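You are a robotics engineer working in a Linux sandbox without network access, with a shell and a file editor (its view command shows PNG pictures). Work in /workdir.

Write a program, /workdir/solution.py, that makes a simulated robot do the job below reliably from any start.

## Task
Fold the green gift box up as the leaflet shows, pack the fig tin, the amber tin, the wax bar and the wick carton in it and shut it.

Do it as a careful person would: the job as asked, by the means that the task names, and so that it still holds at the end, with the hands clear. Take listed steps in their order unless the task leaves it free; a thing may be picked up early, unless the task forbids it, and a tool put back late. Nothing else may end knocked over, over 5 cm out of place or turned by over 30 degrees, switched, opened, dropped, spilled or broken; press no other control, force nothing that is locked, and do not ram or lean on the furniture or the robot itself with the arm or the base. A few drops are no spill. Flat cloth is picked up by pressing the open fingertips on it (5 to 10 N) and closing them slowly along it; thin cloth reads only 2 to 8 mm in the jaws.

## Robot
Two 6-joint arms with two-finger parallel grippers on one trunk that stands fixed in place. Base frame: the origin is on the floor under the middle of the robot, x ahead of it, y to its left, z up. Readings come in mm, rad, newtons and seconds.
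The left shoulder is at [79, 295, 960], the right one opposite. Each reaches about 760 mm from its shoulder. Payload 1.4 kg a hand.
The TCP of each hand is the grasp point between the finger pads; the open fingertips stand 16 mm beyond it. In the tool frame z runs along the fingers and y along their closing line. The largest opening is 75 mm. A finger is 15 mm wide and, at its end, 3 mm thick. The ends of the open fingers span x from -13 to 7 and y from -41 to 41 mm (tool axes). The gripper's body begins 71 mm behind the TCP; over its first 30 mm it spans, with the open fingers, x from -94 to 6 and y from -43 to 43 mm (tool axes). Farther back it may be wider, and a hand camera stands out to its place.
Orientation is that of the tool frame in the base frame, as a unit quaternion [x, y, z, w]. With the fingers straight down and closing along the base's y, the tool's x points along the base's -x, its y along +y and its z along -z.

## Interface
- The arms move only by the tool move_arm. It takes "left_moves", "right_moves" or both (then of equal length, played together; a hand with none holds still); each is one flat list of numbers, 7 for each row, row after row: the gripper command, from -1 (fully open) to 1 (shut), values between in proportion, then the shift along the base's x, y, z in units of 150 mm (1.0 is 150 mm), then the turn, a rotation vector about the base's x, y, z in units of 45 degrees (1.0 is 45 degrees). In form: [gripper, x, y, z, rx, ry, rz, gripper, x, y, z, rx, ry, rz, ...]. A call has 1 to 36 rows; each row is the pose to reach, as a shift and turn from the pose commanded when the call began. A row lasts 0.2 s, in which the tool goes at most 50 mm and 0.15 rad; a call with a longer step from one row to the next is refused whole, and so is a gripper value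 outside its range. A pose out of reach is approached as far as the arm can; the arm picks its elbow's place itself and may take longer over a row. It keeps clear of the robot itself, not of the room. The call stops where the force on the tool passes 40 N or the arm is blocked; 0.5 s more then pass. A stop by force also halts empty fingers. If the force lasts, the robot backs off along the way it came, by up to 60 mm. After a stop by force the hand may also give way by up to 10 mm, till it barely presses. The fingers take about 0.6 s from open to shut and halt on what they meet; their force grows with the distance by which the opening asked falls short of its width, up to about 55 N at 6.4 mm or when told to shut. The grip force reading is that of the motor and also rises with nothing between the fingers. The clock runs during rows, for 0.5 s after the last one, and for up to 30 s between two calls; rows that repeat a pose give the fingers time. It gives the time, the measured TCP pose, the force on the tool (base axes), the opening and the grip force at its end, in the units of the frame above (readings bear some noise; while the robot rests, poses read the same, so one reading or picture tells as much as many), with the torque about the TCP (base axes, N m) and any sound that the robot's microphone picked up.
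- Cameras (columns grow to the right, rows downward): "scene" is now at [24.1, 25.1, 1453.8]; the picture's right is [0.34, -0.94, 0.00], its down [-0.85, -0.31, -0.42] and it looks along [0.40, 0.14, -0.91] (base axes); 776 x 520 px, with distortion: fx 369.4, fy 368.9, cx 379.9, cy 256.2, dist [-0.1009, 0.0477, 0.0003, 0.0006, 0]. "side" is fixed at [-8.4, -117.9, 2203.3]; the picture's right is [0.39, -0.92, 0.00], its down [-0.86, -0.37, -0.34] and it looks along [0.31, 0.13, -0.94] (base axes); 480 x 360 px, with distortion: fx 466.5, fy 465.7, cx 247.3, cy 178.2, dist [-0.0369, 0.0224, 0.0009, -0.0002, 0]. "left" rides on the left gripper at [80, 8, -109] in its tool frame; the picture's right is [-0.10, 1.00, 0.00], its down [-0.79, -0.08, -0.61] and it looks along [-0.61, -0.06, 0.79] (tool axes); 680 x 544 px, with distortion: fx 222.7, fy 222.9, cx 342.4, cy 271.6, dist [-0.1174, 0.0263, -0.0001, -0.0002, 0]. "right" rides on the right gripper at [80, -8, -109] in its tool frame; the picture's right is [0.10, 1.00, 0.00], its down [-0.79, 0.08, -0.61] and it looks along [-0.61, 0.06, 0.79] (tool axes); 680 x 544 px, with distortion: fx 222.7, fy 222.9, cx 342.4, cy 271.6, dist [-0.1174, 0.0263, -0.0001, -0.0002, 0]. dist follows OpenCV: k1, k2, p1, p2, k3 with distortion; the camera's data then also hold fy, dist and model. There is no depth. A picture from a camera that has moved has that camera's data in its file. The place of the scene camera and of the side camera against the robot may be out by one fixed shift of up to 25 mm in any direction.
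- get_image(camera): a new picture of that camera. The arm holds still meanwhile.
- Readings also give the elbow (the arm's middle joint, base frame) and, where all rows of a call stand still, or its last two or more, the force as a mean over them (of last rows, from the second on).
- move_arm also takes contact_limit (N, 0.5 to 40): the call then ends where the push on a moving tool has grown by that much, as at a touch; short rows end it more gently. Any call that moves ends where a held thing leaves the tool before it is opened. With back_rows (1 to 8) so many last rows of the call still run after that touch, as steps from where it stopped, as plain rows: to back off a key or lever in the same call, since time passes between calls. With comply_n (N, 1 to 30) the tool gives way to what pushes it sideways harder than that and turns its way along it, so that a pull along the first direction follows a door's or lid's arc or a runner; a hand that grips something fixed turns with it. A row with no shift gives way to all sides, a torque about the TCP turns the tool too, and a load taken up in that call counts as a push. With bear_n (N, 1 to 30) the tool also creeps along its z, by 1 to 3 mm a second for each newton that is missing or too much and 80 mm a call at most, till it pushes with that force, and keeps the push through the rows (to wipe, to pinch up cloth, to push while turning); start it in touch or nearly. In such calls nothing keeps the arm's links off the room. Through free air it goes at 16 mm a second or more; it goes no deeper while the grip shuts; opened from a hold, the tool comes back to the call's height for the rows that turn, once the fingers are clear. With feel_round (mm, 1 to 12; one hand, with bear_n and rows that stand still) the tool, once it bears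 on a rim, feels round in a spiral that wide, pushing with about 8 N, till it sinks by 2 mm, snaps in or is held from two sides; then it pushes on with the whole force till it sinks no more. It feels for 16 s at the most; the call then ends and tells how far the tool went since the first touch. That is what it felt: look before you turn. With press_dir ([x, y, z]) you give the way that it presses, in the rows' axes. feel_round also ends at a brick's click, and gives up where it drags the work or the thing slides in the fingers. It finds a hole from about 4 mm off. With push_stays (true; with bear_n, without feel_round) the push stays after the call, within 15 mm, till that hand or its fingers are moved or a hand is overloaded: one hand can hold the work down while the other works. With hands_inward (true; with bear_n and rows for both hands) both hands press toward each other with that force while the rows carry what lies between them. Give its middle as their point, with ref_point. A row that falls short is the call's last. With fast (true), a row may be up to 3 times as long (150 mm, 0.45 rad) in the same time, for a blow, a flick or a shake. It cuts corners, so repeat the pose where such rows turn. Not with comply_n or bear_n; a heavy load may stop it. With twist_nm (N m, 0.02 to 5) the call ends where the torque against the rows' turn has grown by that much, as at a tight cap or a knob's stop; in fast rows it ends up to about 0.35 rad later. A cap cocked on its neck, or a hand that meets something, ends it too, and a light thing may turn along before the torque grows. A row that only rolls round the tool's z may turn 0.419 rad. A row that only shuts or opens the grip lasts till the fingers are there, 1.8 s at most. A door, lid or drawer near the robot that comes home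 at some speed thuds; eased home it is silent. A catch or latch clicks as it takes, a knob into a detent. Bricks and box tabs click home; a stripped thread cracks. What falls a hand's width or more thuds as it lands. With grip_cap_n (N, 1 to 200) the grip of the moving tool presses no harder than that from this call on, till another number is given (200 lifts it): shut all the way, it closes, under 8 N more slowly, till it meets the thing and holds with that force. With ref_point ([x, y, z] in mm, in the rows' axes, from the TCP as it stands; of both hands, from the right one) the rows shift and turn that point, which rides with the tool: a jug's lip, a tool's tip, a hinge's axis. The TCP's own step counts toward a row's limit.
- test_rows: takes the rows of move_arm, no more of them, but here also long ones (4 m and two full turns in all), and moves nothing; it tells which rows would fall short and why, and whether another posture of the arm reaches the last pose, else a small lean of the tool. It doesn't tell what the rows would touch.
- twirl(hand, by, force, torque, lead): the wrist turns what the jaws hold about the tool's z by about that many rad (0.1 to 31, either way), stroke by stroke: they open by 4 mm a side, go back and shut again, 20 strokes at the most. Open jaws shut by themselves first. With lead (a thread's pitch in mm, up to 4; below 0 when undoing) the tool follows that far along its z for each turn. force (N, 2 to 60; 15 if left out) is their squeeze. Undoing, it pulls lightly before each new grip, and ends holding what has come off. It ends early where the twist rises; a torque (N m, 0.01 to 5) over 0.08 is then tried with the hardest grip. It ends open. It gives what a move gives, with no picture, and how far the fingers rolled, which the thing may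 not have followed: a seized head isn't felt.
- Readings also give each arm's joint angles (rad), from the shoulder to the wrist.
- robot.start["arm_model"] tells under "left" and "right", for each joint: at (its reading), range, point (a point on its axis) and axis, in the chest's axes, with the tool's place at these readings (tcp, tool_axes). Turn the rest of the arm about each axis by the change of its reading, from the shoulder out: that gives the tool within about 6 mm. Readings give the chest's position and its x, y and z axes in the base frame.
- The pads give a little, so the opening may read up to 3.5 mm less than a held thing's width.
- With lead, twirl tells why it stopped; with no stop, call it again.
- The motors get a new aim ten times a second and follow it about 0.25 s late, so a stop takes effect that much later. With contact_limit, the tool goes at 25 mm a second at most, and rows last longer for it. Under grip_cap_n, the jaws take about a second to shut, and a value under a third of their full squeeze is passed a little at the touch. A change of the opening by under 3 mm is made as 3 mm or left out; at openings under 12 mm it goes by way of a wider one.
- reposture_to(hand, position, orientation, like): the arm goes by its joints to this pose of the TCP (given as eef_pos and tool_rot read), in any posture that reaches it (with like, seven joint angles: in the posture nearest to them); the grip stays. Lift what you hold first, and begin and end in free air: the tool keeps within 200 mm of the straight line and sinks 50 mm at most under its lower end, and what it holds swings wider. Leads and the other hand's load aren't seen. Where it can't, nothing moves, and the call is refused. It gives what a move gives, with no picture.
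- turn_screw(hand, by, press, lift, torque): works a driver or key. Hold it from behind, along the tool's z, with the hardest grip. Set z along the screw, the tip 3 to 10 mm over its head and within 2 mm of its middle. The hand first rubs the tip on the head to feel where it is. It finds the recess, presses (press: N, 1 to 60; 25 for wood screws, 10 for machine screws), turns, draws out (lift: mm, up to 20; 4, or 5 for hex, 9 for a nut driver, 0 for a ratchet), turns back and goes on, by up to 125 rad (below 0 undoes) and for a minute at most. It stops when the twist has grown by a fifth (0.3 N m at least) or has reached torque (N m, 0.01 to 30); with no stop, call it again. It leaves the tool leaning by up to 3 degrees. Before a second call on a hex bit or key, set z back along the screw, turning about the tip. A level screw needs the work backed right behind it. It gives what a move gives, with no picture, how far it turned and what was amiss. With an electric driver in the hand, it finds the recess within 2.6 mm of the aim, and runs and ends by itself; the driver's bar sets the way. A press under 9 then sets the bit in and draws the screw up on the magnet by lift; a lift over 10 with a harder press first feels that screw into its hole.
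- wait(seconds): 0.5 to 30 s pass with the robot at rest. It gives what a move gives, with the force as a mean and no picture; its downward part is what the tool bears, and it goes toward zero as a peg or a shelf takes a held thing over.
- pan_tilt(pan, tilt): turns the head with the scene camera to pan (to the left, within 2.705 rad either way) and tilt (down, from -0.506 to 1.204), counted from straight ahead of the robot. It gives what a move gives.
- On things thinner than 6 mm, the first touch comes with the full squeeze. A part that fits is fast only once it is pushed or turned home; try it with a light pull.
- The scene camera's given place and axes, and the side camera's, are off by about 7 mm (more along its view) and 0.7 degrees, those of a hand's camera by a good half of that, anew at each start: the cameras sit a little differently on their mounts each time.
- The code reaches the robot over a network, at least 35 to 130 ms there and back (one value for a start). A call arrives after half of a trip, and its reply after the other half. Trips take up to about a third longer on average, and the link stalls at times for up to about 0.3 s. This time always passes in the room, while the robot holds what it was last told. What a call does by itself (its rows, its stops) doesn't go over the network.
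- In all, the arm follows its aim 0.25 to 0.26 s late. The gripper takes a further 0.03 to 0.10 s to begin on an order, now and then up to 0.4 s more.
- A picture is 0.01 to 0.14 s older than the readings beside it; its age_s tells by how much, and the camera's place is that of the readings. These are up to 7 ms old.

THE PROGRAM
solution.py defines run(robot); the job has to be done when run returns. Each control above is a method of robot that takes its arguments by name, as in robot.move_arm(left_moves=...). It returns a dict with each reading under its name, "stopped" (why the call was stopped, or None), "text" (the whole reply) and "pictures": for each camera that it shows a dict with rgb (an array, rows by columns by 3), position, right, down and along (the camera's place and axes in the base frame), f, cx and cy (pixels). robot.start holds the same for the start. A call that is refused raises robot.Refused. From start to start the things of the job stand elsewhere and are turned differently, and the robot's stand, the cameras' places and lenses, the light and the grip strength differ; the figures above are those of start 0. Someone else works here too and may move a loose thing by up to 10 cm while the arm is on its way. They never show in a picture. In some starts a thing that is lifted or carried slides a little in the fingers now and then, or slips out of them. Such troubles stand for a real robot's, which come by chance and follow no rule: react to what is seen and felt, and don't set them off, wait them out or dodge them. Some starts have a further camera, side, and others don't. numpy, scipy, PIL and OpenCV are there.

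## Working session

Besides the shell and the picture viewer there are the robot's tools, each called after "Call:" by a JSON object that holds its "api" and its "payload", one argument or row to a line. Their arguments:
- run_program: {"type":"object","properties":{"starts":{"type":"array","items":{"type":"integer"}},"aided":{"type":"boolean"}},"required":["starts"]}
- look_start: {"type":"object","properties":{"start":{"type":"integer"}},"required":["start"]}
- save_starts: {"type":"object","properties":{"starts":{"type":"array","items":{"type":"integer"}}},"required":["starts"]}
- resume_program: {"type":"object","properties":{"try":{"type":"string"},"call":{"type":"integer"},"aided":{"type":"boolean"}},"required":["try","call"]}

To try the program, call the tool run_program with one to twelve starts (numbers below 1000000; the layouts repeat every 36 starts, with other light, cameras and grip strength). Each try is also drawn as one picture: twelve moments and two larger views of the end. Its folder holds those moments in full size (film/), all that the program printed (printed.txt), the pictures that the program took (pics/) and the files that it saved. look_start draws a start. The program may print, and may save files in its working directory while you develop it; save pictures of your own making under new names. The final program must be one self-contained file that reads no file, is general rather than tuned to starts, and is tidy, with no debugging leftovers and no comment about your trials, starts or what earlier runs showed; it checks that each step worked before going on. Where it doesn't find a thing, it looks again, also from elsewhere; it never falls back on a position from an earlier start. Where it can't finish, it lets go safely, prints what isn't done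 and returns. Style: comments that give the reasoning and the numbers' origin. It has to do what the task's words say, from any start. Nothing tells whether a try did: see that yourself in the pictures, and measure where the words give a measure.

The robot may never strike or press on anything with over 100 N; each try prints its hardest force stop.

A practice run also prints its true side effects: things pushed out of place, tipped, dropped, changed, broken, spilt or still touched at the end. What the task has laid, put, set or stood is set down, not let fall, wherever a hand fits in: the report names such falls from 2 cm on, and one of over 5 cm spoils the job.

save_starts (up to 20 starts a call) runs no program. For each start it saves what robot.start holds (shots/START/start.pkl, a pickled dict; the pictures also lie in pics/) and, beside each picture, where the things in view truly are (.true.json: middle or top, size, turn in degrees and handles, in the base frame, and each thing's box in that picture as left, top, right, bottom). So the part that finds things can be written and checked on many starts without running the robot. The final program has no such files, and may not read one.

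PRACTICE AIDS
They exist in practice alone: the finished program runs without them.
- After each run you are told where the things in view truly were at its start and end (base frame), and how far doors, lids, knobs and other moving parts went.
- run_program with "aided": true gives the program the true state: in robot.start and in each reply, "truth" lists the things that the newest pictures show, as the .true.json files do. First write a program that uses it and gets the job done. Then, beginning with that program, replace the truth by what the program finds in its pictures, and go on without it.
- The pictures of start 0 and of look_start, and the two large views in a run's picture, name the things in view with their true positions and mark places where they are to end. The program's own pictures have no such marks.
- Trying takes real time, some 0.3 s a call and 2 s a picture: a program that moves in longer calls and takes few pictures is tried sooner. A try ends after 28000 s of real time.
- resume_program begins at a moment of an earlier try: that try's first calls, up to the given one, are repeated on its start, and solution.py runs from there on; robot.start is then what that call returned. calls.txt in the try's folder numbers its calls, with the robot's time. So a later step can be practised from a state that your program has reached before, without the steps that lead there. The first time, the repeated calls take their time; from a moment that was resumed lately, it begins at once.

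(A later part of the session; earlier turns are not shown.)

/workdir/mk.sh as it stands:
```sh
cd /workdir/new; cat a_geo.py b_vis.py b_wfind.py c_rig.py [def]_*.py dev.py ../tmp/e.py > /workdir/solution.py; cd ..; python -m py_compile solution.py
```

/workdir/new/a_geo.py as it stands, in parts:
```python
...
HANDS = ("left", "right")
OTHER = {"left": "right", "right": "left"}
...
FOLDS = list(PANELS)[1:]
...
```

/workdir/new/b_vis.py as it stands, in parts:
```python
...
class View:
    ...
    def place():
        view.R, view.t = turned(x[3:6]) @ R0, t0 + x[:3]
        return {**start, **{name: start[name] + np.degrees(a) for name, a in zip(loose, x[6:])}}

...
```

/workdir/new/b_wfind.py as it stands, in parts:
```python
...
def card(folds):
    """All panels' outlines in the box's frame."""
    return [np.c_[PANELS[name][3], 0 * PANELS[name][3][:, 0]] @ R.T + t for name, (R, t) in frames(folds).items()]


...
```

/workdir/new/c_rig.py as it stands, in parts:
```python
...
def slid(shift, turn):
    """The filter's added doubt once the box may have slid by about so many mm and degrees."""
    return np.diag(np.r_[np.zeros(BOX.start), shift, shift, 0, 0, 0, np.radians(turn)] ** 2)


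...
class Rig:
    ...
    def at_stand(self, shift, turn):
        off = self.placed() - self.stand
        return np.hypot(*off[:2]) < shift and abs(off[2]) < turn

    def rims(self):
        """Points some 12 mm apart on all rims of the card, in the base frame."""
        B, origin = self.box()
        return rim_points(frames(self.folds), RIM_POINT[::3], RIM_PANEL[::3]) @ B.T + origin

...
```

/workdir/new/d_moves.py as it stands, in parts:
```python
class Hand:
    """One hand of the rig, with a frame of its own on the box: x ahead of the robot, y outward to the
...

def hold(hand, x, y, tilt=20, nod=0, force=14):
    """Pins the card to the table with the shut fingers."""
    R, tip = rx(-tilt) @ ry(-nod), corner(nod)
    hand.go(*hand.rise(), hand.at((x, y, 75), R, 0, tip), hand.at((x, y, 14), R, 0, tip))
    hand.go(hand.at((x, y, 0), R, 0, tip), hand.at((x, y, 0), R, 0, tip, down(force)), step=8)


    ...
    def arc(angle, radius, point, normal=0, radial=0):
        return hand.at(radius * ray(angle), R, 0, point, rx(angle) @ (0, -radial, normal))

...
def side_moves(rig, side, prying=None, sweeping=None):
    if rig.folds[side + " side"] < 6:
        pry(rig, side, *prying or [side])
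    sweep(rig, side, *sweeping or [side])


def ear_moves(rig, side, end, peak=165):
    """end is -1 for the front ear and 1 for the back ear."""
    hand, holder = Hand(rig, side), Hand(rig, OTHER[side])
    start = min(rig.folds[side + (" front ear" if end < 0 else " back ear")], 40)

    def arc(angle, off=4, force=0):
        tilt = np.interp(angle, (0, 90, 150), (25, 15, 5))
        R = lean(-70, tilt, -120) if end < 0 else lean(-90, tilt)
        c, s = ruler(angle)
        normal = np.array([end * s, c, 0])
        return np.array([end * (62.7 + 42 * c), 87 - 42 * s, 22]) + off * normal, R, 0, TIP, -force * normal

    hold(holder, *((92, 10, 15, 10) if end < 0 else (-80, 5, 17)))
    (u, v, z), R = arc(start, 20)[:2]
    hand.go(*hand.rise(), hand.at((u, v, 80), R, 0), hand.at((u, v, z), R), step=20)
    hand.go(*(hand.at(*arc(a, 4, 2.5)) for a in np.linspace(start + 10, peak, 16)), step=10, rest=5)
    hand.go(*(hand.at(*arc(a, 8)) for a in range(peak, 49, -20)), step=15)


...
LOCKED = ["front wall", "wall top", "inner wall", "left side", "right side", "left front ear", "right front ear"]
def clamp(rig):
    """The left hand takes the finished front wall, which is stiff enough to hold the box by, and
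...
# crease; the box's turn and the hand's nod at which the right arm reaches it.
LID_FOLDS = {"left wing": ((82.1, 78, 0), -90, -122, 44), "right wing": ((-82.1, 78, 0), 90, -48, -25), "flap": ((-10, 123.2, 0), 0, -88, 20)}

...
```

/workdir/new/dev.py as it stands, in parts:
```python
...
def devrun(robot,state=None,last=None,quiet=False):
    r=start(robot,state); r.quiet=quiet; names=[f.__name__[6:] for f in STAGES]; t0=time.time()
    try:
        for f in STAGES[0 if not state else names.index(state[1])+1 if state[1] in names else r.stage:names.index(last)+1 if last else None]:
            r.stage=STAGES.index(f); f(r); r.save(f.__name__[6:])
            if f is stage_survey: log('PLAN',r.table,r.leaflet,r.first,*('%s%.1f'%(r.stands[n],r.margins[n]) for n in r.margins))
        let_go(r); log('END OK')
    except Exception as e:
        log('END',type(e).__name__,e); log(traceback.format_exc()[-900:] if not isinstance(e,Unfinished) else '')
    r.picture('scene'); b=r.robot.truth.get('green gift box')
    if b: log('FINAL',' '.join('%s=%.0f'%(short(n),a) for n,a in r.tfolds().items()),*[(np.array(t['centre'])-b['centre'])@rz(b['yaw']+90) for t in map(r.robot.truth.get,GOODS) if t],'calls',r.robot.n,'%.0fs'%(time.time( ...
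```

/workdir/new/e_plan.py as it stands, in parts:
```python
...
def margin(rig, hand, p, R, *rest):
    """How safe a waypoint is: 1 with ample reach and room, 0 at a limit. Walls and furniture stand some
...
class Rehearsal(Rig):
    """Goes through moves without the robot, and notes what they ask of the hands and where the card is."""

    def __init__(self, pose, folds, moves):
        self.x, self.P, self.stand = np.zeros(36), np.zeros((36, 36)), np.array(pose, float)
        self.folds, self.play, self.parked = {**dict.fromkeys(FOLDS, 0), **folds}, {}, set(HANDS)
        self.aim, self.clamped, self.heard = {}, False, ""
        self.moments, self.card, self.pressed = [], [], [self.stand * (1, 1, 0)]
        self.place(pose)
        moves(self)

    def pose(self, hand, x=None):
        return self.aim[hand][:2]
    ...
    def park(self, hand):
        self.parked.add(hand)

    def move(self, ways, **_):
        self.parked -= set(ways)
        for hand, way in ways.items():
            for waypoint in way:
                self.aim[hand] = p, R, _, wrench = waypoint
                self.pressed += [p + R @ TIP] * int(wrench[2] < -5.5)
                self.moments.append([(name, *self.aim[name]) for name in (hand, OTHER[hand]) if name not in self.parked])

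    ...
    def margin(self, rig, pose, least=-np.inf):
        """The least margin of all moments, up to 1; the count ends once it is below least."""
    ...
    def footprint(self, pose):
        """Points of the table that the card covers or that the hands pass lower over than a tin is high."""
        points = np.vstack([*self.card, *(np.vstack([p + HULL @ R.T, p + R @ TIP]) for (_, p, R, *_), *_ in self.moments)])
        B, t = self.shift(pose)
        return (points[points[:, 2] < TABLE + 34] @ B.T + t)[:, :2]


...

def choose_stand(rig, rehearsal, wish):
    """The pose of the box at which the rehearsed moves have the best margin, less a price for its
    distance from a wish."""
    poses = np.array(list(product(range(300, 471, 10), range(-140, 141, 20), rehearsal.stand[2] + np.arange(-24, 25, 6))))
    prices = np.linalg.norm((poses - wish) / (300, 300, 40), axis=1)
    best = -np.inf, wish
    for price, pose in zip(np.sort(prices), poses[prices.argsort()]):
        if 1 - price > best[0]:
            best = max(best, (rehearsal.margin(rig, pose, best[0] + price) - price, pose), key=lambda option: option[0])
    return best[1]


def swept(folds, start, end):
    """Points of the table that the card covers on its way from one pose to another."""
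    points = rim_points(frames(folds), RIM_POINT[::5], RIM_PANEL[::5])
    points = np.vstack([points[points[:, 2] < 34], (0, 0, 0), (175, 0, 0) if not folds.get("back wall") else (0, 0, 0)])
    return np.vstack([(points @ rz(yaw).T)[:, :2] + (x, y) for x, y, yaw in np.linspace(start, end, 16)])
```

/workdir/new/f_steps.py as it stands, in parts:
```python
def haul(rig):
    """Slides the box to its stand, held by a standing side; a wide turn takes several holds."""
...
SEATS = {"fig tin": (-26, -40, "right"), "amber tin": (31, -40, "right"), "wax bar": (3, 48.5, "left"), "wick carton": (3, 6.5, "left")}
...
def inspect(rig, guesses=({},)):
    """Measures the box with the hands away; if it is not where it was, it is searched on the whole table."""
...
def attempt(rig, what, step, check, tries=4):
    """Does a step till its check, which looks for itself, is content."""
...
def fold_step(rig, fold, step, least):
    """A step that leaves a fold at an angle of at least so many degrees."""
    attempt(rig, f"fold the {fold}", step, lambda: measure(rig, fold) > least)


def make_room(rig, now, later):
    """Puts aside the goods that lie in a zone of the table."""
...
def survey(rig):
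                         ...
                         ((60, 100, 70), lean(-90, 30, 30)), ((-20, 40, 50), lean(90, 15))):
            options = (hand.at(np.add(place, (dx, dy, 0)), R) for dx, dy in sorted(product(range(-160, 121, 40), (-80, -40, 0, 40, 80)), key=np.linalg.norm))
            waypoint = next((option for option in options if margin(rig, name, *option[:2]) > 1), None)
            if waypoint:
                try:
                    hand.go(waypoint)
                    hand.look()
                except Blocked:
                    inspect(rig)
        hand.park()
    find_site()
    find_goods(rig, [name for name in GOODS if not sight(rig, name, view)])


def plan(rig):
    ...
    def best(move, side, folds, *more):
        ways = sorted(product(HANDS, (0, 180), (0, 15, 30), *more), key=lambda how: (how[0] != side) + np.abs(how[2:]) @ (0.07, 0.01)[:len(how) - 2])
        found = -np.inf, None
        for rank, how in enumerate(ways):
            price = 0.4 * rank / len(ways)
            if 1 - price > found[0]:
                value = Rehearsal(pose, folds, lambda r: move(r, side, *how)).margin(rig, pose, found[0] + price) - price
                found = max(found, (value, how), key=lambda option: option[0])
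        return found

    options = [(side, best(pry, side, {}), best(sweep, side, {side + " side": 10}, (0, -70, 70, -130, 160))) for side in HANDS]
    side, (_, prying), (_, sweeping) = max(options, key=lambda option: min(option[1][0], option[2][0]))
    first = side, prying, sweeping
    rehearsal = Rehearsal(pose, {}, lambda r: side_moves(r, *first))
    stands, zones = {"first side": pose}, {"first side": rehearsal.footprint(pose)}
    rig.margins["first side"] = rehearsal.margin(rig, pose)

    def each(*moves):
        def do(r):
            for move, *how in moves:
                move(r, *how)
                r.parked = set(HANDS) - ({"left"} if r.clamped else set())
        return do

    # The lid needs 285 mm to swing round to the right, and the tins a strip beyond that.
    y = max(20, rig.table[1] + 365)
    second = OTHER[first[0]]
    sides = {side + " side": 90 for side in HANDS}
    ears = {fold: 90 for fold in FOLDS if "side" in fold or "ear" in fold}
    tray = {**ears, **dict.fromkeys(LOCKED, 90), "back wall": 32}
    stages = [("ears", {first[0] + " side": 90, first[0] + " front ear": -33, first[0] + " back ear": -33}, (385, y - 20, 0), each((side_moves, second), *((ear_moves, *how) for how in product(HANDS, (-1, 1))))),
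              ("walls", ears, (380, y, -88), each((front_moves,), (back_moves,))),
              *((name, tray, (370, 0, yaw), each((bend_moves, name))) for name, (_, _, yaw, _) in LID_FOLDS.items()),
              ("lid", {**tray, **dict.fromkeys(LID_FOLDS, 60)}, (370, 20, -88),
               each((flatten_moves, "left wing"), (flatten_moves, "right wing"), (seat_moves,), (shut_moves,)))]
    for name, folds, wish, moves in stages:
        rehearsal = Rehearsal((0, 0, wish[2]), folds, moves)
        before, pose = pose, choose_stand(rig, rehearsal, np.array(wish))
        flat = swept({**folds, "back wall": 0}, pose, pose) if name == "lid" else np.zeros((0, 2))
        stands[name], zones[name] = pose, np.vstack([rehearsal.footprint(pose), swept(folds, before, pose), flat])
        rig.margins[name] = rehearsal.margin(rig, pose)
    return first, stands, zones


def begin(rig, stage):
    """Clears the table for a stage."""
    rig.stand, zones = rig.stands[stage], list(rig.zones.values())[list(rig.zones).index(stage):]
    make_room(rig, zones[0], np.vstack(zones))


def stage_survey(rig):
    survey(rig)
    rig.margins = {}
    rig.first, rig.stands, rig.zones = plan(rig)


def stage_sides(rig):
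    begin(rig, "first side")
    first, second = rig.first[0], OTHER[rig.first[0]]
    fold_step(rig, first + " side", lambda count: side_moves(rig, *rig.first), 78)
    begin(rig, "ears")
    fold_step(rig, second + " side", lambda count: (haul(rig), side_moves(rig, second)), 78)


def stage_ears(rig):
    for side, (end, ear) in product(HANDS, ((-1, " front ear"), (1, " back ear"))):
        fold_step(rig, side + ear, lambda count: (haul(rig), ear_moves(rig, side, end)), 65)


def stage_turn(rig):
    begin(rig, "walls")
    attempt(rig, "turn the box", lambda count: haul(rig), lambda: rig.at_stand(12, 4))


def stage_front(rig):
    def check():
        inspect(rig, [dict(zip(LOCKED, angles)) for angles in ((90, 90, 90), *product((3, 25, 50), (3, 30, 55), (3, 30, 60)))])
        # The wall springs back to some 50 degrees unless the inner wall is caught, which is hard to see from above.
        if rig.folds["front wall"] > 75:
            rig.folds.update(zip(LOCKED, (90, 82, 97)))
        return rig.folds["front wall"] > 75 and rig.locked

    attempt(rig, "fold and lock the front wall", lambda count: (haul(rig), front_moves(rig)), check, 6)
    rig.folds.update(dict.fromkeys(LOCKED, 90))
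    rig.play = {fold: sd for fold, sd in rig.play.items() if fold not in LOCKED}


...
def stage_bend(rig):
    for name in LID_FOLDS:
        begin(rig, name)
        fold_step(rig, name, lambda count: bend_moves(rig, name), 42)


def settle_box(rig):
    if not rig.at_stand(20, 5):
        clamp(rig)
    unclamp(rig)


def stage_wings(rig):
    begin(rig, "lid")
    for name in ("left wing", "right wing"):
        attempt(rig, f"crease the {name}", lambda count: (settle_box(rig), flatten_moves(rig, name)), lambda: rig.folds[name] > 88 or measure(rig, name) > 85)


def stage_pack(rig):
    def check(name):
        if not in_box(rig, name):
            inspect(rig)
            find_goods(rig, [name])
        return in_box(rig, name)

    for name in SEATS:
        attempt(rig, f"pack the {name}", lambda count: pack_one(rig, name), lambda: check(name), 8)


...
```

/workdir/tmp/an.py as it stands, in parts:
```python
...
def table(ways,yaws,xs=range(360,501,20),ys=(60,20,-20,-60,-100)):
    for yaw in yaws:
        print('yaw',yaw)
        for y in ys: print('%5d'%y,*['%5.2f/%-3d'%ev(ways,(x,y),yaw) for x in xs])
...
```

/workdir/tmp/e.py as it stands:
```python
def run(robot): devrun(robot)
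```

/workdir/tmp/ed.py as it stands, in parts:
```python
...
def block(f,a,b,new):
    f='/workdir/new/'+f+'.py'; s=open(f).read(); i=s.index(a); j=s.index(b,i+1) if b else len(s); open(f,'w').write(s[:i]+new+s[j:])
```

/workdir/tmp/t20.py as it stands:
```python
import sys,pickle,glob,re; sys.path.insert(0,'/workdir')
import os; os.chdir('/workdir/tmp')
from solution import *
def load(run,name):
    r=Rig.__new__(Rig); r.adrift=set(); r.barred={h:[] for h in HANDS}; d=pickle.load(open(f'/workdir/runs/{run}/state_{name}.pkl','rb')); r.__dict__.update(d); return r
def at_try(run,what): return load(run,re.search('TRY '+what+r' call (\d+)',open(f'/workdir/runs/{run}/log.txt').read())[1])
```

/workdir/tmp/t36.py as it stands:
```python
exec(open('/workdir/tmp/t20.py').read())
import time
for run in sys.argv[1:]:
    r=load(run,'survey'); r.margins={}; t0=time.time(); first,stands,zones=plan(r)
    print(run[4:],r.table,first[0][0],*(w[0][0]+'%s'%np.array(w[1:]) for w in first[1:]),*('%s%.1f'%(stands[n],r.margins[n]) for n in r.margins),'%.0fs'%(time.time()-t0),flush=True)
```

```bash
cd /workdir; cat > tmp/p5.py <<'EOF'
import sys; sys.path.insert(0,'tmp'); from ed import *
block('e_plan','def choose_stand(','def swept(','''def choose_stand(rig, rehearsals, wish, toll=0.0):
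    """The pose of the box at which rehearsed moves have the best margin, less a price for its distance
    from a wish and a toll for leaving that at all."""
    poses = np.array(list(product(range(300, 471, 10), range(-140, 141, 20), wish[2] + np.arange(-24, 25, 6))))
    prices = np.linalg.norm((poses - wish) / (300, 300, 40), axis=1) + toll * (poses != wish).any(1)
    best = -np.inf, wish
    for price, pose in zip(np.sort(prices), poses[prices.argsort()]):
        worst = 1
        for rehearsal in rehearsals:
            if worst - price > best[0]:
                worst = min(worst, rehearsal.margin(rig, pose, best[0] + price))
        best = max(best, (worst - price, pose), key=lambda option: option[0])
    return best[1]


''')
sub('e_plan','''        self.place(pose)
        moves(self)
''','''        self.place(pose)
        self.card.append(self.rims())
        moves(self, *how)
''')
sub('e_plan','def __init__(self, pose, folds, moves):','def __init__(self, pose, folds, moves, *how):')
block('f_steps','''    options = [(side, best(pry''','''def stage_survey''','''    options = [(side, best(pry, side, {}), best(sweep, side, {side + " side": 10}, (0, -70, 70, -130, 160))) for side in HANDS]
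    side, (_, prying), (_, sweeping) = max(options, key=lambda option: min(option[1][0], option[2][0]))
    first, second = (side, prying, sweeping), OTHER[side]
    rehearsal = Rehearsal(pose, {}, side_moves, *first)
    stands, zones = {side + " side": pose}, {side + " side": rehearsal.footprint(pose)}
    rig.margins["first side"] = rehearsal.margin(rig, pose)

    # The folds as they stand between the steps.
    sides = {fold: 90 if "side" in fold else -33 for fold in FOLDS if "side" in fold or "ear" in fold}
    ears = dict.fromkeys(sides, 90)
    walled = {**ears, **dict.fromkeys(LOCKED, 90)}
    tray = {**walled, "back wall": 32}
    bent = {**tray, **dict.fromkeys(LID_FOLDS, 60)}
    # The lid needs 285 mm to swing round to the right, and the tins a strip beyond that.
    y = max(20, rig.table[1] + 365)
    groups = [((385, y - 20, 0), {second + " side": ({fold: sides[fold] for fold in sides if side in fold}, side_moves, second),
                                  **{ear: (sides, ear_moves, ear) for ear in EARS}}),
              ((380, y, -88), {"front wall": (ears, front_moves), "back wall": (walled, back_moves)}),
              *(((370, 0, yaw), {name: (tray, bend_moves, name)}) for name, (_, _, yaw, _) in LID_FOLDS.items()),
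              ((370, 20, -88), {**{wing + " crease": (bent, flatten_moves, wing) for wing in WINGS},
                                "goods": (bent, seat_moves), "lid": (bent, shut_moves)})]
    for wish, steps in groups:
        rehearsals = {name: Rehearsal((0, 0, wish[2]), *step) for name, step in steps.items()}
        common = choose_stand(rig, rehearsals.values(), wish)
        for name, rehearsal in rehearsals.items():
            before, pose, folds = pose, choose_stand(rig, [rehearsal], common, 0.35), steps[name][0]
            # While a wing is creased, the lid is pressed down on the table.
            flat = swept({**folds, "back wall": 0} if "crease" in name else folds, pose, pose)
            stands[name], zones[name] = pose, np.vstack([rehearsal.footprint(pose), swept(folds, before, pose), flat])
            rig.margins[name] = rehearsal.margin(rig, pose)
    del zones["lid"]
    return first, stands, zones


def begin(rig, step):
    """Clears the table for a step."""
    rig.stand, zones = rig.stands[step], list(rig.zones.values())[list(rig.zones).index(step):]
    make_room(rig, zones[0], np.vstack(zones))


''')
sub('f_steps','Rehearsal(pose, folds, lambda r: move(r, side, *how))','Rehearsal(pose, folds, move, side, *how)')
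block('f_steps','def stage_sides','def stage_front','''def stage_sides(rig):
    first, second = rig.first[0], OTHER[rig.first[0]]
    fold_step(rig, first + " side", lambda count: side_moves(rig, *rig.first), 78)
    fold_step(rig, second + " side", lambda count: (haul(rig), side_moves(rig, second)), 78)


def stage_ears(rig):
    for ear in EARS:
        fold_step(rig, ear, lambda count: (haul(rig), ear_moves(rig, ear)), 65)


def stage_turn(rig):
    begin(rig, "front wall")
    attempt(rig, "turn the box", lambda count: haul(rig), lambda: rig.at_stand(12, 4))


''')
sub('f_steps','''degrees."""
    attempt(rig, f"fold the''','''degrees."""
    begin(rig, fold)
    attempt(rig, f"fold the''')
sub('f_steps','''        begin(rig, name)
        fold_step(rig, name, lambda count: bend''','''        fold_step(rig, name, lambda count: bend''')
sub('f_steps','''    begin(rig, "lid")
    for name in ("left wing", "right wing"):
''','''    for name in WINGS:
        begin(rig, name + " crease")
''')
sub('f_steps','''    for name in SEATS:
        attempt(rig, f"pack''','''    begin(rig, "goods")
    attempt(rig, "slide the box into reach", lambda count: settle_box(rig), lambda: rig.at_stand(20, 5))
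    for name in SEATS:
        attempt(rig, f"pack''')
sub('f_steps','''    inspect(rig)
    attempt(rig, "shut the lid"''','''    rig.stand = rig.stands["lid"]
    inspect(rig)
    attempt(rig, "shut the lid"''')
block('d_moves','def ear_moves(','    def arc(angle, off=4','''def ear_moves(rig, ear, peak=165):
    side, end = ear.split()[0], -1 if "front" in ear else 1
    hand, holder, start = Hand(rig, side), Hand(rig, OTHER[side]), min(rig.folds[ear], 40)

''')
sub('d_moves','''LID_FOLDS = {''','''WINGS = "left wing", "right wing"
LID_FOLDS = {''')
sub('d_moves','''def hold(hand''','''EARS = [f"{side} {end} ear" for side in HANDS for end in ("front", "back")]


def hold(hand''')
sub('dev',"*('%s%.1f'%(r.stands[n],r.margins[n]) for n in r.margins))","*('%s%.1f'%(p,m) for p,m in zip(r.stands.values(),r.margins.values())))")
EOF
python tmp/p5.py; sh mk.sh; sed -i "s/\*('%s%.1f'%(stands\[n\],r.margins\[n\]) for n in r.margins)/*('%s%.1f'%(p if k==0 or (p!=list(stands.values())[k-1]).any() else '',m) for k,(p,m) in enumerate(zip(stands.values(),r.margins.values())))/" tmp/t36.py;  (python tmp/t36.py 112_start{10,11,12} 109_start{0,1} > tmp/o1.txt 2>&1 &  python tmp/t36.py 112_start{14,16,18} 109_start{8,9} > tmp/o2.txt 2>&1; wait); cat tmp/o1.txt tmp/o2.txt
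```

```text
start10 [272 -284] l l[0 0] l[  0   0 -70] [455 73 13]1.0 [400   0   0]1.0 1.0 1.0 1.0 1.0 [380 100 -88]1.0 1.0 [ 370    0 -122]1.0 [330  20 -48]0.7 [370   0 -88]1.0 [310  40 -82]1.0 [330  80 -82]1.0 [320  80 -82]1.0 [320 120 -82]1.0 12s
start11 [184 -296] r l[0 0] r[0 0 0] [364 70 -12]1.0 [380  20   0]1.0 1.0 1.0 1.0 1.0 [380 100 -88]1.0 1.0 [ 370    0 -122]1.0 [340  20 -48]1.0 [370   0 -88]1.0 [310  60 -82]1.0 [310  80 -82]1.0 1.0 [310 100 -82]1.0 10s
start12 [188 -408] r r[0 0] r[0 0 0] [300 3 9]1.0 [400   0   0]1.0 1.0 0.8 1.0 1.0 [380  20 -88]1.0 1.0 [ 370    0 -122]1.0 [350   0 -48]1.0 [370   0 -88]1.0 [370  20 -88]1.0 1.0 1.0 1.0 3s
start0 [272 -340] r l[0 0] r[0 0 0] [460 71 -49]1.0 [390  20   0]1.0 1.0 1.0 1.0 1.0 [380  60 -88]1.0 1.0 [ 370    0 -122]1.0 [350 -20 -48]1.0 [370   0 -88]1.0 [340  40 -76]1.0 1.0 1.0 0.8 6s
start1 [340 -316] r l[180  15] l[180   0 160] [512 133 -179]1.0 [420   0   0]0.7 1.0 [430   0   6]1.0 [420   0   0]1.0 [430   0  -6]1.0 [440  80 -88]1.0 1.0 [ 370    0 -122]1.0 [350   0 -48]1.0 [370   0 -88]1.0 [360  40 -70]0.7 0.9 1.0 [360  60 -70]1.0 26s
start14 [204 -460] r r[0 0] r[0 0 0] [354 -104 19]1.0 [360 -40  -6]1.0 [400 -60   0]1.0 [390 -80   6]1.0 0.8 [390 -60   0]1.0 [380  20 -88]1.0 1.0 [ 370    0 -122]1.0 [350 -20 -48]1.0 [370   0 -88]1.0 [350  20 -88]1.0 1.0 1.0 1.0 9s
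start16 [136 -364] r r[0 0] r[0 0 0] [295 -6 14]1.0 [360 -40   0]1.0 [390 -40   0]1.0 [380 -80   0]1.0 [400 -40   0]1.0 [380 -40   0]1.0 [360  20 -88]1.0 1.0 [ 370    0 -122]1.0 [350   0 -48]1.0 [370   0 -88]1.0 [340  40 -88]1.0 1.0 1.0 1.0 13s
start18 [228 -360] l l[0 0] l[0 0 0] [374 69 -4]0.8 [390 -60   6]1.0 1.0 1.0 1.0 1.0 [380  40 -88]1.0 1.0 [ 370    0 -122]1.0 [370   0 -48]1.0 [370   0 -88]1.0 [350  40 -88]1.0 1.0 1.0 1.0 7s
start8 [196 -508] r r[0 0] r[0 0 0] [395 -120 -12]1.0 [350 -60 -12]1.0 [380 -80  -6]1.0 [ 370 -100    0]0.8 [380 -60  -6]-0.2 [370 -80  -6]1.0 [380  20 -88]1.0 1.0 [ 370    0 -122]1.0 [350 -20 -48]1.0 [370   0 -88]1.0 [360  20 -88]1.0 1.0 1.0 1.0 10s
start9 [188 -388] r r[0 0] r[0 0 0] [312 -8 13]1.0 [390 -40   0]1.0 0.9 [380 -80   0]1.0 [390 -40   0]1.0 1.0 [380  20 -88]1.0 1.0 [ 370    0 -122]1.0 [350 -20 -48]1.0 [370   0 -88]1.0 [350  20 -88]1.0 1.0 1.0 1.0 17s
```

```bash
cd /workdir; python - <<'EOF'
import sys; sys.path.insert(0,'tmp'); from ed import *
sub('f_steps','''    if not rig.at_stand(20, 5):
        clamp(rig)''','''    if not rig.at_stand(15, 5):
        rig.park("right")
        clamp(rig)''')
EOF
sh mk.sh
```

```text
(no output)
```

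Call:
{"api": "run_program", "payload": {
  "starts": [11,12,13,15,17,19,20,21,22,23],
  "aided": true
}}

```text
start 11: the program ran to its end; ended at 780 s after 413 calls; force stops 0; side effects: none; picture: runs/114_start11/film.png
truly, at the start (base frame, mm): green gift box middle [379.0, 68.0, 741.0], turned -102.0 degrees; fig tin middle [268.0, -127.0, 749.0], turned 0.0 degrees; green gift box inside top [380.0, 67.0, 742.0], turned -102.0 degrees; amber tin middle [564.0, -144.0, 749.0], turned 18.0 degrees; wax bar middle [339.0, 470.0, 749.0], turned 93.0 degrees; wick carton middle [288.0, 317.0, 749.0], turned 162.0 degrees; green gift box left front ear middle [313.0, 195.0, 741.0], turned to -0.0 degrees (shut 90.0, open 0.0); green gift box right front ear middle [265.0, -20.0, 741.0], turned to -0.0 degrees (shut 90.0, open 0.0); green gift box left side middle [403.0, 176.0, 741.0], turned to -0.0 degrees (shut 90.0, open 0.0); green gift box right side middle [355.0, -41.0, 741.0], turned to -0.0 degrees (shut 90.0, open 0.0); green gift box front wall middle [291.0, 87.0, 741.0], turned to -0.0 degrees (shut 90.0, open 0.0); green gift box wall top middle [265.0, 93.0, 741.0], turned to -0.0 degrees (shut 90.0, open 0.0); green gift box inner wall middle [239.0, 99.0, 741.0], turned to -0.0 degrees (shut 90.0, open 0.0); green gift box left back ear middle [490.0, 156.0, 741.0], turned to 0.0 degrees (shut 90.0, open 0.0); green gift box right back ear middle [442.0, -60.0, 741.0], turned to 0.0 degrees (shut 90.0, open 0.0); green gift box back wall middle [467.0, 48.0, 741.0], turned to -0.0 degrees (shut 90.0, open 0.0)
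truly, at the end (base frame, mm): green gift box middle [323.0, 95.0, 741.0], turned -173.0 degrees; fig tin middle [275.0, 117.0, 752.0], turned -120.0 degrees; green gift box inside top [323.0, 93.0, 742.0], turned -173.0 degrees; amber tin middle [283.0, 56.0, 752.0], turned 73.0 degrees; wax bar middle [371.0, 99.0, 751.0], turned -83.0 degrees; wick carton middle [329.0, 95.0, 751.0], turned 97.0 degrees; green gift box wall top middle [315.0, 157.0, 790.0], turned to 88.4 degrees (shut 90.0, open 0.0); green gift box left front ear middle [372.0, 164.0, 766.0], turned to 89.6 degrees (shut 90.0, open 0.0); green gift box front wall middle [315.0, 160.0, 766.0], turned to 89.4 degrees (shut 90.0, open 0.0); green gift box inner wall middle [315.0, 154.0, 766.0], turned to 90.8 degrees (shut 90.0, open 0.0); green gift box lid flap middle [316.0, 150.0, 768.0], turned to 86.6 degrees (shut 90.0, open 0.0); green gift box left lid wing middle [403.0, 101.0, 771.0], turned to 95.7 degrees (shut 90.0, open 0.0); green gift box left side middle [408.0, 105.0, 766.0], turned to 89.5 degrees (shut 90.0, open 0.0); green gift box lid middle [323.0, 88.0, 789.0], turned to 93.1 degrees (shut 90.0, open 0.0); green gift box right front ear middle [258.0, 150.0, 766.0], turned to 89.6 degrees (shut 90.0, open 0.0); green gift box left back ear middle [389.0, 40.0, 766.0], turned to 90.6 degrees (shut 90.0, open 0.0)
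truly, parts that move: green gift box left front ear turns from 90 (shut) to 0 (open) degrees: -0 at the start, -67.1 to 171.3 on the way, 89.6 at the end; green gift box right front ear turns from 90 (shut) to 0 (open) degrees: -0 at the start, -71.3 to 172 on the way, 89.6 at the end; green gift box left side turns from 90 (shut) to 0 (open) degrees: -0 at the start, -0 to 159 on the way, 89.5 at the end; green gift box right side turns from 90 (shut) to 0 (open) degrees: -0 at the start, -0 to 159.7 on the way, 89.5 at the end; green gift box front wall turns from 90 (shut) to 0 (open) degrees: -0 at the start, -0 to 90.6 on the way, 89.4 at the end; green gift box wall top turns from 90 (shut) to 0 (open) degrees: -0 at the start, -0 to 100.4 on the way, 88.4 at the end; green gift box inner wall turns from 90 (shut) to 0 (open) degrees: -0 at the start, -0 to 101.1 on the way, 90.8 at the end; green gift box left back ear turns from 90 (shut) to 0 (open) degrees: 0 at the start, -67 to 170.6 on the way, 90.6 at the end
put the amber tin aside: stopped in row 6 (right hand): the held thing left the tool; the commanded pose is now the measured one

start 12: the program ran to its end; ended at 750 s after 380 calls; force stops 0; side effects: none; picture: runs/114_start12/film.png
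truly, at the start (base frame, mm): green gift box middle [306.0, 8.0, 741.0], turned -80.0 degrees; fig tin middle [417.0, -335.0, 749.0], turned 17.0 degrees; green gift box inside top [307.0, 8.0, 742.0], turned -80.0 degrees; amber tin middle [316.0, -292.0, 749.0], turned 132.0 degrees; wax bar middle [323.0, 257.0, 749.0], turned 58.0 degrees; wick carton middle [495.0, 284.0, 749.0], turned 50.0 degrees; green gift box left side middle [286.0, 117.0, 741.0], turned to 0.0 degrees (shut 90.0, open 0.0); green gift box left back ear middle [374.0, 132.0, 741.0], turned to 0.0 degrees (shut 90.0, open 0.0); green gift box back wall middle [394.0, 24.0, 741.0], turned to -0.0 degrees (shut 90.0, open 0.0); green gift box left front ear middle [196.0, 100.0, 741.0], turned to -0.0 degrees (shut 90.0, open 0.0); green gift box front wall middle [217.0, -8.0, 741.0], turned to -0.0 degrees (shut 90.0, open 0.0); green gift box right front ear middle [235.0, -117.0, 741.0], turned to -0.0 degrees (shut 90.0, open 0.0); green gift box left lid wing middle [464.0, 138.0, 741.0], turned to 0.0 degrees (shut 90.0, open 0.0); green gift box right side middle [325.0, -101.0, 741.0], turned to -0.0 degrees (shut 90.0, open 0.0); green gift box wall top middle [190.0, -13.0, 741.0], turned to -0.0 degrees (shut 90.0, open 0.0); green gift box lid middle [478.0, 39.0, 741.0], turned to -0.0 degrees (shut 90.0, open 0.0)
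truly, at the end (base frame, mm): green gift box middle [371.0, 22.0, 741.0], turned -177.0 degrees; fig tin middle [328.0, 42.0, 752.0], turned 2.0 degrees; green gift box inside top [371.0, 20.0, 742.0], turned -177.0 degrees; amber tin middle [329.0, -11.0, 752.0], turned 138.0 degrees; wax bar middle [420.0, 23.0, 751.0], turned -88.0 degrees; wick carton middle [376.0, 19.0, 751.0], turned -87.0 degrees; green gift box wall top middle [368.0, 85.0, 790.0], turned to 89.0 degrees (shut 90.0, open 0.0); green gift box front wall middle [368.0, 88.0, 766.0], turned to 89.4 degrees (shut 90.0, open 0.0); green gift box inner wall middle [369.0, 81.0, 766.0], turned to 90.2 degrees (shut 90.0, open 0.0); green gift box lid flap middle [369.0, 77.0, 767.0], turned to 86.2 degrees (shut 90.0, open 0.0); green gift box right front ear middle [311.0, 82.0, 766.0], turned to 89.6 degrees (shut 90.0, open 0.0); green gift box left front ear middle [425.0, 87.0, 765.0], turned to 89.6 degrees (shut 90.0, open 0.0); green gift box back wall middle [374.0, -45.0, 766.0], turned to 87.6 degrees (shut 90.0, open 0.0); green gift box right back ear middle [314.0, -44.0, 766.0], turned to 89.6 degrees (shut 90.0, open 0.0); green gift box left back ear middle [434.0, -38.0, 765.0], turned to 89.6 degrees (shut 90.0, open 0.0); green gift box lid middle [372.0, 15.0, 788.0], turned to 93.6 degrees (shut 90.0, open 0.0)
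truly, parts that move: green gift box left side turns from 90 (shut) to 0 (open) degrees: 0 at the start, 0 to 160.9 on the way, 90.1 at the end; green gift box left back ear turns from 90 (shut) to 0 (open) degrees: 0 at the start, -75.1 to 171.2 on the way, 89.6 at the end; green gift box back wall turns from 90 (shut) to 0 (open) degrees: -0 at the start, -0.1 to 90.6 on the way, 87.6 at the end; green gift box left front ear turns from 90 (shut) to 0 (open) degrees: -0 at the start, -75.2 to 171.7 on the way, 89.6 at the end; green gift box front wall turns from 90 (shut) to 0 (open) degrees: -0 at the start, -0 to 90.6 on the way, 89.4 at the end; green gift box right front ear turns from 90 (shut) to 0 (open) degrees: -0 at the start, -73.4 to 172 on the way, 89.6 at the end; green gift box left lid wing turns from 90 (shut) to 0 (open) degrees: 0 at the start, 0 to 172 on the way, 96.6 at the end; green gift box right side turns from 90 (shut) to 0 (open) degrees: -0 at the start, -0 to 160.3 on the way, 89.5 at the end

start 13: the program ran to its end; ended at 754 s after 401 calls; force stops 0; side effects: none; picture: runs/114_start13/film.png
truly, at the start (base frame, mm): green gift box middle [398.0, -27.0, 741.0], turned -88.0 degrees; fig tin middle [269.0, -210.0, 749.0], turned -6.0 degrees; green gift box inside top [400.0, -27.0, 742.0], turned -88.0 degrees; amber tin middle [400.0, -235.0, 749.0], turned 120.0 degrees; wax bar middle [327.0, 194.0, 749.0], turned -88.0 degrees; wick carton middle [246.0, 240.0, 749.0], turned -96.0 degrees; green gift box right side middle [403.0, -138.0, 741.0], turned to -0.0 degrees (shut 90.0, open 0.0); green gift box right front ear middle [311.0, -141.0, 741.0], turned to -0.0 degrees (shut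 90.0, open 0.0); green gift box left side middle [394.0, 83.0, 741.0], turned to -0.0 degrees (shut 90.0, open 0.0); green gift box left front ear middle [302.0, 80.0, 741.0], turned to -0.0 degrees (shut 90.0, open 0.0); green gift box right back ear middle [492.0, -134.0, 741.0], turned to 0.0 degrees (shut 90.0, open 0.0); green gift box front wall middle [308.0, -31.0, 741.0], turned to -0.0 degrees (shut 90.0, open 0.0); green gift box left back ear middle [483.0, 87.0, 741.0], turned to 0.0 degrees (shut 90.0, open 0.0); green gift box wall top middle [281.0, -32.0, 741.0], turned to -0.0 degrees (shut 90.0, open 0.0); green gift box inner wall middle [254.0, -33.0, 741.0], turned to -0.0 degrees (shut 90.0, open 0.0); green gift box back wall middle [488.0, -24.0, 741.0], turned to -0.0 degrees (shut 90.0, open 0.0)
truly, at the end (base frame, mm): green gift box middle [367.0, 13.0, 741.0], turned -180.0 degrees; fig tin middle [326.0, 39.0, 752.0], turned -9.0 degrees; green gift box inside top [367.0, 11.0, 742.0], turned -180.0 degrees; amber tin middle [325.0, -22.0, 752.0], turned 104.0 degrees; wax bar middle [416.0, 5.0, 751.0], turned -92.0 degrees; wick carton middle [372.0, 9.0, 751.0], turned 90.0 degrees; green gift box wall top middle [367.0, 76.0, 790.0], turned to 89.7 degrees (shut 90.0, open 0.0); green gift box front wall middle [367.0, 79.0, 766.0], turned to 89.4 degrees (shut 90.0, open 0.0); green gift box inner wall middle [367.0, 72.0, 766.0], turned to 89.5 degrees (shut 90.0, open 0.0); green gift box lid flap middle [367.0, 68.0, 765.0], turned to 85.4 degrees (shut 90.0, open 0.0); green gift box left front ear middle [424.0, 76.0, 766.0], turned to 89.6 degrees (shut 90.0, open 0.0); green gift box right front ear middle [310.0, 75.0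, 766.0], turned to 89.6 degrees (shut 90.0, open 0.0); green gift box back wall middle [367.0, -54.0, 766.0], turned to 87.7 degrees (shut 90.0, open 0.0); green gift box right back ear middle [308.0, -50.0, 765.0], turned to 90.5 degrees (shut 90.0, open 0.0); green gift box left back ear middle [427.0, -50.0, 765.0], turned to 90.3 degrees (shut 90.0, open 0.0); green gift box lid middle [367.0, 6.0, 788.0], turned to 94.3 degrees (shut 90.0, open 0.0)
truly, parts that move: green gift box right side turns from 90 (shut) to 0 (open) degrees: -0 at the start, -0 to 153 on the way, 89.6 at the end; green gift box right front ear turns from 90 (shut) to 0 (open) degrees: -0 at the start, -46.3 to 172 on the way, 89.6 at the end; green gift box left side turns from 90 (shut) to 0 (open) degrees: -0 at the start, -0 to 157.8 on the way, 89.3 at the end; green gift box left front ear turns from 90 (shut) to 0 (open) degrees: -0 at the start, -62.9 to 172 on the way, 89.6 at the end; green gift box right back ear turns from 90 (shut) to 0 (open) degrees: 0 at the start, -46.2 to 172 on the way, 90.5 at the end; green gift box front wall turns from 90 (shut) to 0 (open) degrees: -0 at the start, -0 to 90.6 on the way, 89.4 at the end; green gift box left back ear turns from 90 (shut) to 0 (open) degrees: 0 at the start, -62.8 to 172 on the way, 90.3 at the end; green gift box wall top turns from 90 (shut) to 0 (open) degrees: -0 at the start, -0 to 99.3 on the way, 89.7 at the end
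put the fig tin aside: the fig tin is not where it was

start 15: the program ran to its end; ended at 869 s after 480 calls; force stops 0; side effects: none; picture: runs/114_start15/film.png
truly, at the start (base frame, mm): green gift box middle [342.0, 50.0, 741.0], turned -88.0 degrees; fig tin middle [387.0, -170.0, 749.0], turned 158.0 degrees; green gift box inside top [343.0, 50.0, 742.0], turned -88.0 degrees; amber tin middle [469.0, -124.0, 749.0], turned -175.0 degrees; wax bar middle [257.0, 253.0, 749.0], turned -176.0 degrees; wick carton middle [392.0, 313.0, 749.0], turned 117.0 degrees; green gift box left front ear middle [247.0, 158.0, 741.0], turned to -0.0 degrees (shut 90.0, open 0.0); green gift box left side middle [338.0, 161.0, 741.0], turned to 0.0 degrees (shut 90.0, open 0.0); green gift box front wall middle [252.0, 47.0, 741.0], turned to -0.0 degrees (shut 90.0, open 0.0); green gift box left back ear middle [428.0, 163.0, 741.0], turned to 0.0 degrees (shut 90.0, open 0.0); green gift box wall top middle [225.0, 46.0, 741.0], turned to -0.0 degrees (shut 90.0, open 0.0); green gift box inner wall middle [198.0, 46.0, 741.0], turned to -0.0 degrees (shut 90.0, open 0.0); green gift box back wall middle [432.0, 53.0, 741.0], turned to -0.0 degrees (shut 90.0, open 0.0); green gift box left lid wing middle [517.0, 156.0, 741.0], turned to 0.0 degrees (shut 90.0, open 0.0); green gift box right front ear middle [254.0, -63.0, 741.0], turned to -0.0 degrees (shut 90.0, open 0.0); green gift box right side middle [346.0, -60.0, 741.0], turned to 0.0 degrees (shut 90.0, open 0.0)
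truly, at the end (base frame, mm): green gift box middle [341.0, 65.0, 741.0], turned -177.0 degrees; fig tin middle [297.0, 95.0, 752.0], turned 178.0 degrees; green gift box inside top [341.0, 64.0, 742.0], turned -177.0 degrees; amber tin middle [300.0, 34.0, 752.0], turned -156.0 degrees; wax bar middle [388.0, 68.0, 751.0], turned -86.0 degrees; green gift box wall top middle [337.0, 128.0, 790.0], turned to 86.8 degrees (shut 90.0, open 0.0); green gift box left front ear middle [395.0, 131.0, 766.0], turned to 89.6 degrees (shut 90.0, open 0.0); green gift box lid flap middle [338.0, 121.0, 783.0], turned to 91.3 degrees (shut 90.0, open 0.0); green gift box front wall middle [337.0, 131.0, 766.0], turned to 89.4 degrees (shut 90.0, open 0.0); green gift box inner wall middle [338.0, 125.0, 766.0], turned to 92.4 degrees (shut 90.0, open 0.0); green gift box right front ear middle [280.0, 125.0, 765.0], turned to 89.6 degrees (shut 90.0, open 0.0); green gift box left lid wing middle [422.0, 68.0, 778.0], turned to 94.6 degrees (shut 90.0, open 0.0); green gift box lid middle [341.0, 58.0, 796.0], turned to 86.9 degrees (shut 90.0, open 0.0); green gift box left side middle [427.0, 70.0, 766.0], turned to 89.1 degrees (shut 90.0, open 0.0); green gift box right lid wing middle [260.0, 59.0, 778.0], turned to 93.8 degrees (shut 90.0, open 0.0); green gift box right side middle [255.0, 60.0, 766.0], turned to 90.0 degrees (shut 90.0, open 0.0)
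truly, parts that move: green gift box left front ear turns from 90 (shut) to 0 (open) degrees: -0 at the start, -74.4 to 172 on the way, 89.6 at the end; green gift box left side turns from 90 (shut) to 0 (open) degrees: 0 at the start, 0 to 160.6 on the way, 89.1 at the end; green gift box front wall turns from 90 (shut) to 0 (open) degrees: -0 at the start, -0 to 90.6 on the way, 89.4 at the end; green gift box left back ear turns from 90 (shut) to 0 (open) degrees: 0 at the start, -74.3 to 170.6 on the way, 89.4 at the end; green gift box wall top turns from 90 (shut) to 0 (open) degrees: -0 at the start, -0 to 100.2 on the way, 86.8 at the end; green gift box inner wall turns from 90 (shut) to 0 (open) degrees: -0 at the start, -0 to 107.3 on the way, 92.4 at the end; green gift box back wall turns from 90 (shut) to 0 (open) degrees: -0 at the start, -0.1 to 90.6 on the way, 87.1 at the end; green gift box left lid wing turns from 90 (shut) to 0 (open) degrees: 0 at the start, 0 to 172 on the way, 94.6 at the end

start 17: the program ran to its end; ended at 767 s after 395 calls; force stops 0; side effects: none; picture: runs/114_start17/film.png
truly, at the start (base frame, mm): green gift box middle [415.0, 56.0, 741.0], turned -112.0 degrees; fig tin middle [305.0, -122.0, 749.0], turned -154.0 degrees; green gift box inside top [416.0, 55.0, 742.0], turned -112.0 degrees; amber tin middle [384.0, -151.0, 749.0], turned 15.0 degrees; wax bar middle [336.0, 365.0, 749.0], turned 157.0 degrees; wick carton middle [479.0, 294.0, 749.0], turned -37.0 degrees; green gift box left front ear middle [372.0, 193.0, 741.0], turned to -0.0 degrees (shut 90.0, open 0.0); green gift box inner wall middle [282.0, 110.0, 741.0], turned to -0.0 degrees (shut 90.0, open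 0.0); green gift box wall top middle [307.0, 100.0, 741.0], turned to -0.0 degrees (shut 90.0, open 0.0); green gift box front wall middle [332.0, 90.0, 741.0], turned to -0.0 degrees (shut 90.0, open 0.0); green gift box left side middle [457.0, 158.0, 741.0], turned to -0.0 degrees (shut 90.0, open 0.0); green gift box right front ear middle [288.0, -12.0, 741.0], turned to -0.0 degrees (shut 90.0, open 0.0); green gift box right side middle [373.0, -47.0, 741.0], turned to -0.0 degrees (shut 90.0, open 0.0); green gift box left back ear middle [540.0, 124.0, 741.0], turned to 0.0 degrees (shut 90.0, open 0.0); green gift box right back ear middle [456.0, -80.0, 741.0], turned to 0.0 degrees (shut 90.0, open 0.0); green gift box back wall middle [498.0, 21.0, 741.0], turned to -0.0 degrees (shut 90.0, open 0.0)
truly, at the end (base frame, mm): green gift box middle [320.0, 44.0, 741.0], turned -172.0 degrees; fig tin middle [273.0, 66.0, 752.0], turned 146.0 degrees; green gift box inside top [320.0, 42.0, 742.0], turned -172.0 degrees; amber tin middle [281.0, 5.0, 752.0], turned 75.0 degrees; wax bar middle [367.0, 51.0, 751.0], turned 98.0 degrees; wick carton middle [325.0, 45.0, 751.0], turned -83.0 degrees; green gift box wall top middle [311.0, 106.0, 790.0], turned to 88.3 degrees (shut 90.0, open 0.0); green gift box left front ear middle [368.0, 114.0, 766.0], turned to 89.6 degrees (shut 90.0, open 0.0); green gift box front wall middle [311.0, 109.0, 766.0], turned to 89.4 degrees (shut 90.0, open 0.0); green gift box inner wall middle [311.0, 103.0, 766.0], turned to 90.8 degrees (shut 90.0, open 0.0); green gift box lid flap middle [312.0, 99.0, 766.0], turned to 85.5 degrees (shut 90.0, open 0.0); green gift box right front ear middle [254.0, 98.0, 766.0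], turned to 89.6 degrees (shut 90.0, open 0.0); green gift box left side middle [405.0, 56.0, 766.0], turned to 89.6 degrees (shut 90.0, open 0.0); green gift box lid middle [320.0, 37.0, 788.0], turned to 94.2 degrees (shut 90.0, open 0.0); green gift box left lid wing middle [399.0, 51.0, 769.0], turned to 96.7 degrees (shut 90.0, open 0.0); green gift box back wall middle [329.0, -22.0, 766.0], turned to 87.7 degrees (shut 90.0, open 0.0)
truly, parts that move: green gift box left front ear turns from 90 (shut) to 0 (open) degrees: -0 at the start, -46.1 to 172 on the way, 89.6 at the end; green gift box inner wall turns from 90 (shut) to 0 (open) degrees: -0 at the start, -0 to 102.5 on the way, 90.8 at the end; green gift box wall top turns from 90 (shut) to 0 (open) degrees: -0 at the start, -0 to 98.5 on the way, 88.3 at the end; green gift box front wall turns from 90 (shut) to 0 (open) degrees: -0 at the start, -0 to 90.6 on the way, 89.4 at the end; green gift box left side turns from 90 (shut) to 0 (open) degrees: -0 at the start, -0 to 153.2 on the way, 89.6 at the end; green gift box right front ear turns from 90 (shut) to 0 (open) degrees: -0 at the start, -45 to 172 on the way, 89.6 at the end; green gift box right side turns from 90 (shut) to 0 (open) degrees: -0 at the start, -0 to 152.8 on the way, 89.6 at the end; green gift box left back ear turns from 90 (shut) to 0 (open) degrees: 0 at the start, -46 to 171.5 on the way, 90.5 at the end

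start 19: the program ran to its end; ended at 826 s after 434 calls; force stops 0; side effects: none; picture: runs/114_start19/film.png
truly, at the start (base frame, mm): green gift box middle [364.0, 39.0, 741.0], turned -107.0 degrees; fig tin middle [302.0, -190.0, 749.0], turned 120.0 degrees; green gift box inside top [365.0, 38.0, 742.0], turned -107.0 degrees; amber tin middle [475.0, -192.0, 749.0], turned -87.0 degrees; wax bar middle [311.0, 248.0, 749.0], turned -49.0 degrees; wick carton middle [507.0, 198.0, 749.0], turned -57.0 degrees; green gift box right side middle [332.0, -67.0, 741.0], turned to 0.0 degrees (shut 90.0, open 0.0); green gift box right front ear middle [244.0, -41.0, 741.0], turned to -0.0 degrees (shut 90.0, open 0.0); green gift box right back ear middle [417.0, -93.0, 741.0], turned to 0.0 degrees (shut 90.0, open 0.0); green gift box left front ear middle [308.0, 171.0, 741.0], turned to -0.0 degrees (shut 90.0, open 0.0); green gift box left side middle [396.0, 144.0, 741.0], turned to 0.0 degrees (shut 90.0, open 0.0); green gift box front wall middle [277.0, 65.0, 741.0], turned to -0.0 degrees (shut 90.0, open 0.0); green gift box wall top middle [251.0, 72.0, 741.0], turned to -0.0 degrees (shut 90.0, open 0.0); green gift box inner wall middle [226.0, 80.0, 741.0], turned to -0.0 degrees (shut 90.0, open 0.0); green gift box back wall middle [450.0, 13.0, 741.0], turned to -0.0 degrees (shut 90.0, open 0.0); green gift box right lid wing middle [506.0, -109.0, 741.0], turned to 0.0 degrees (shut 90.0, open 0.0)
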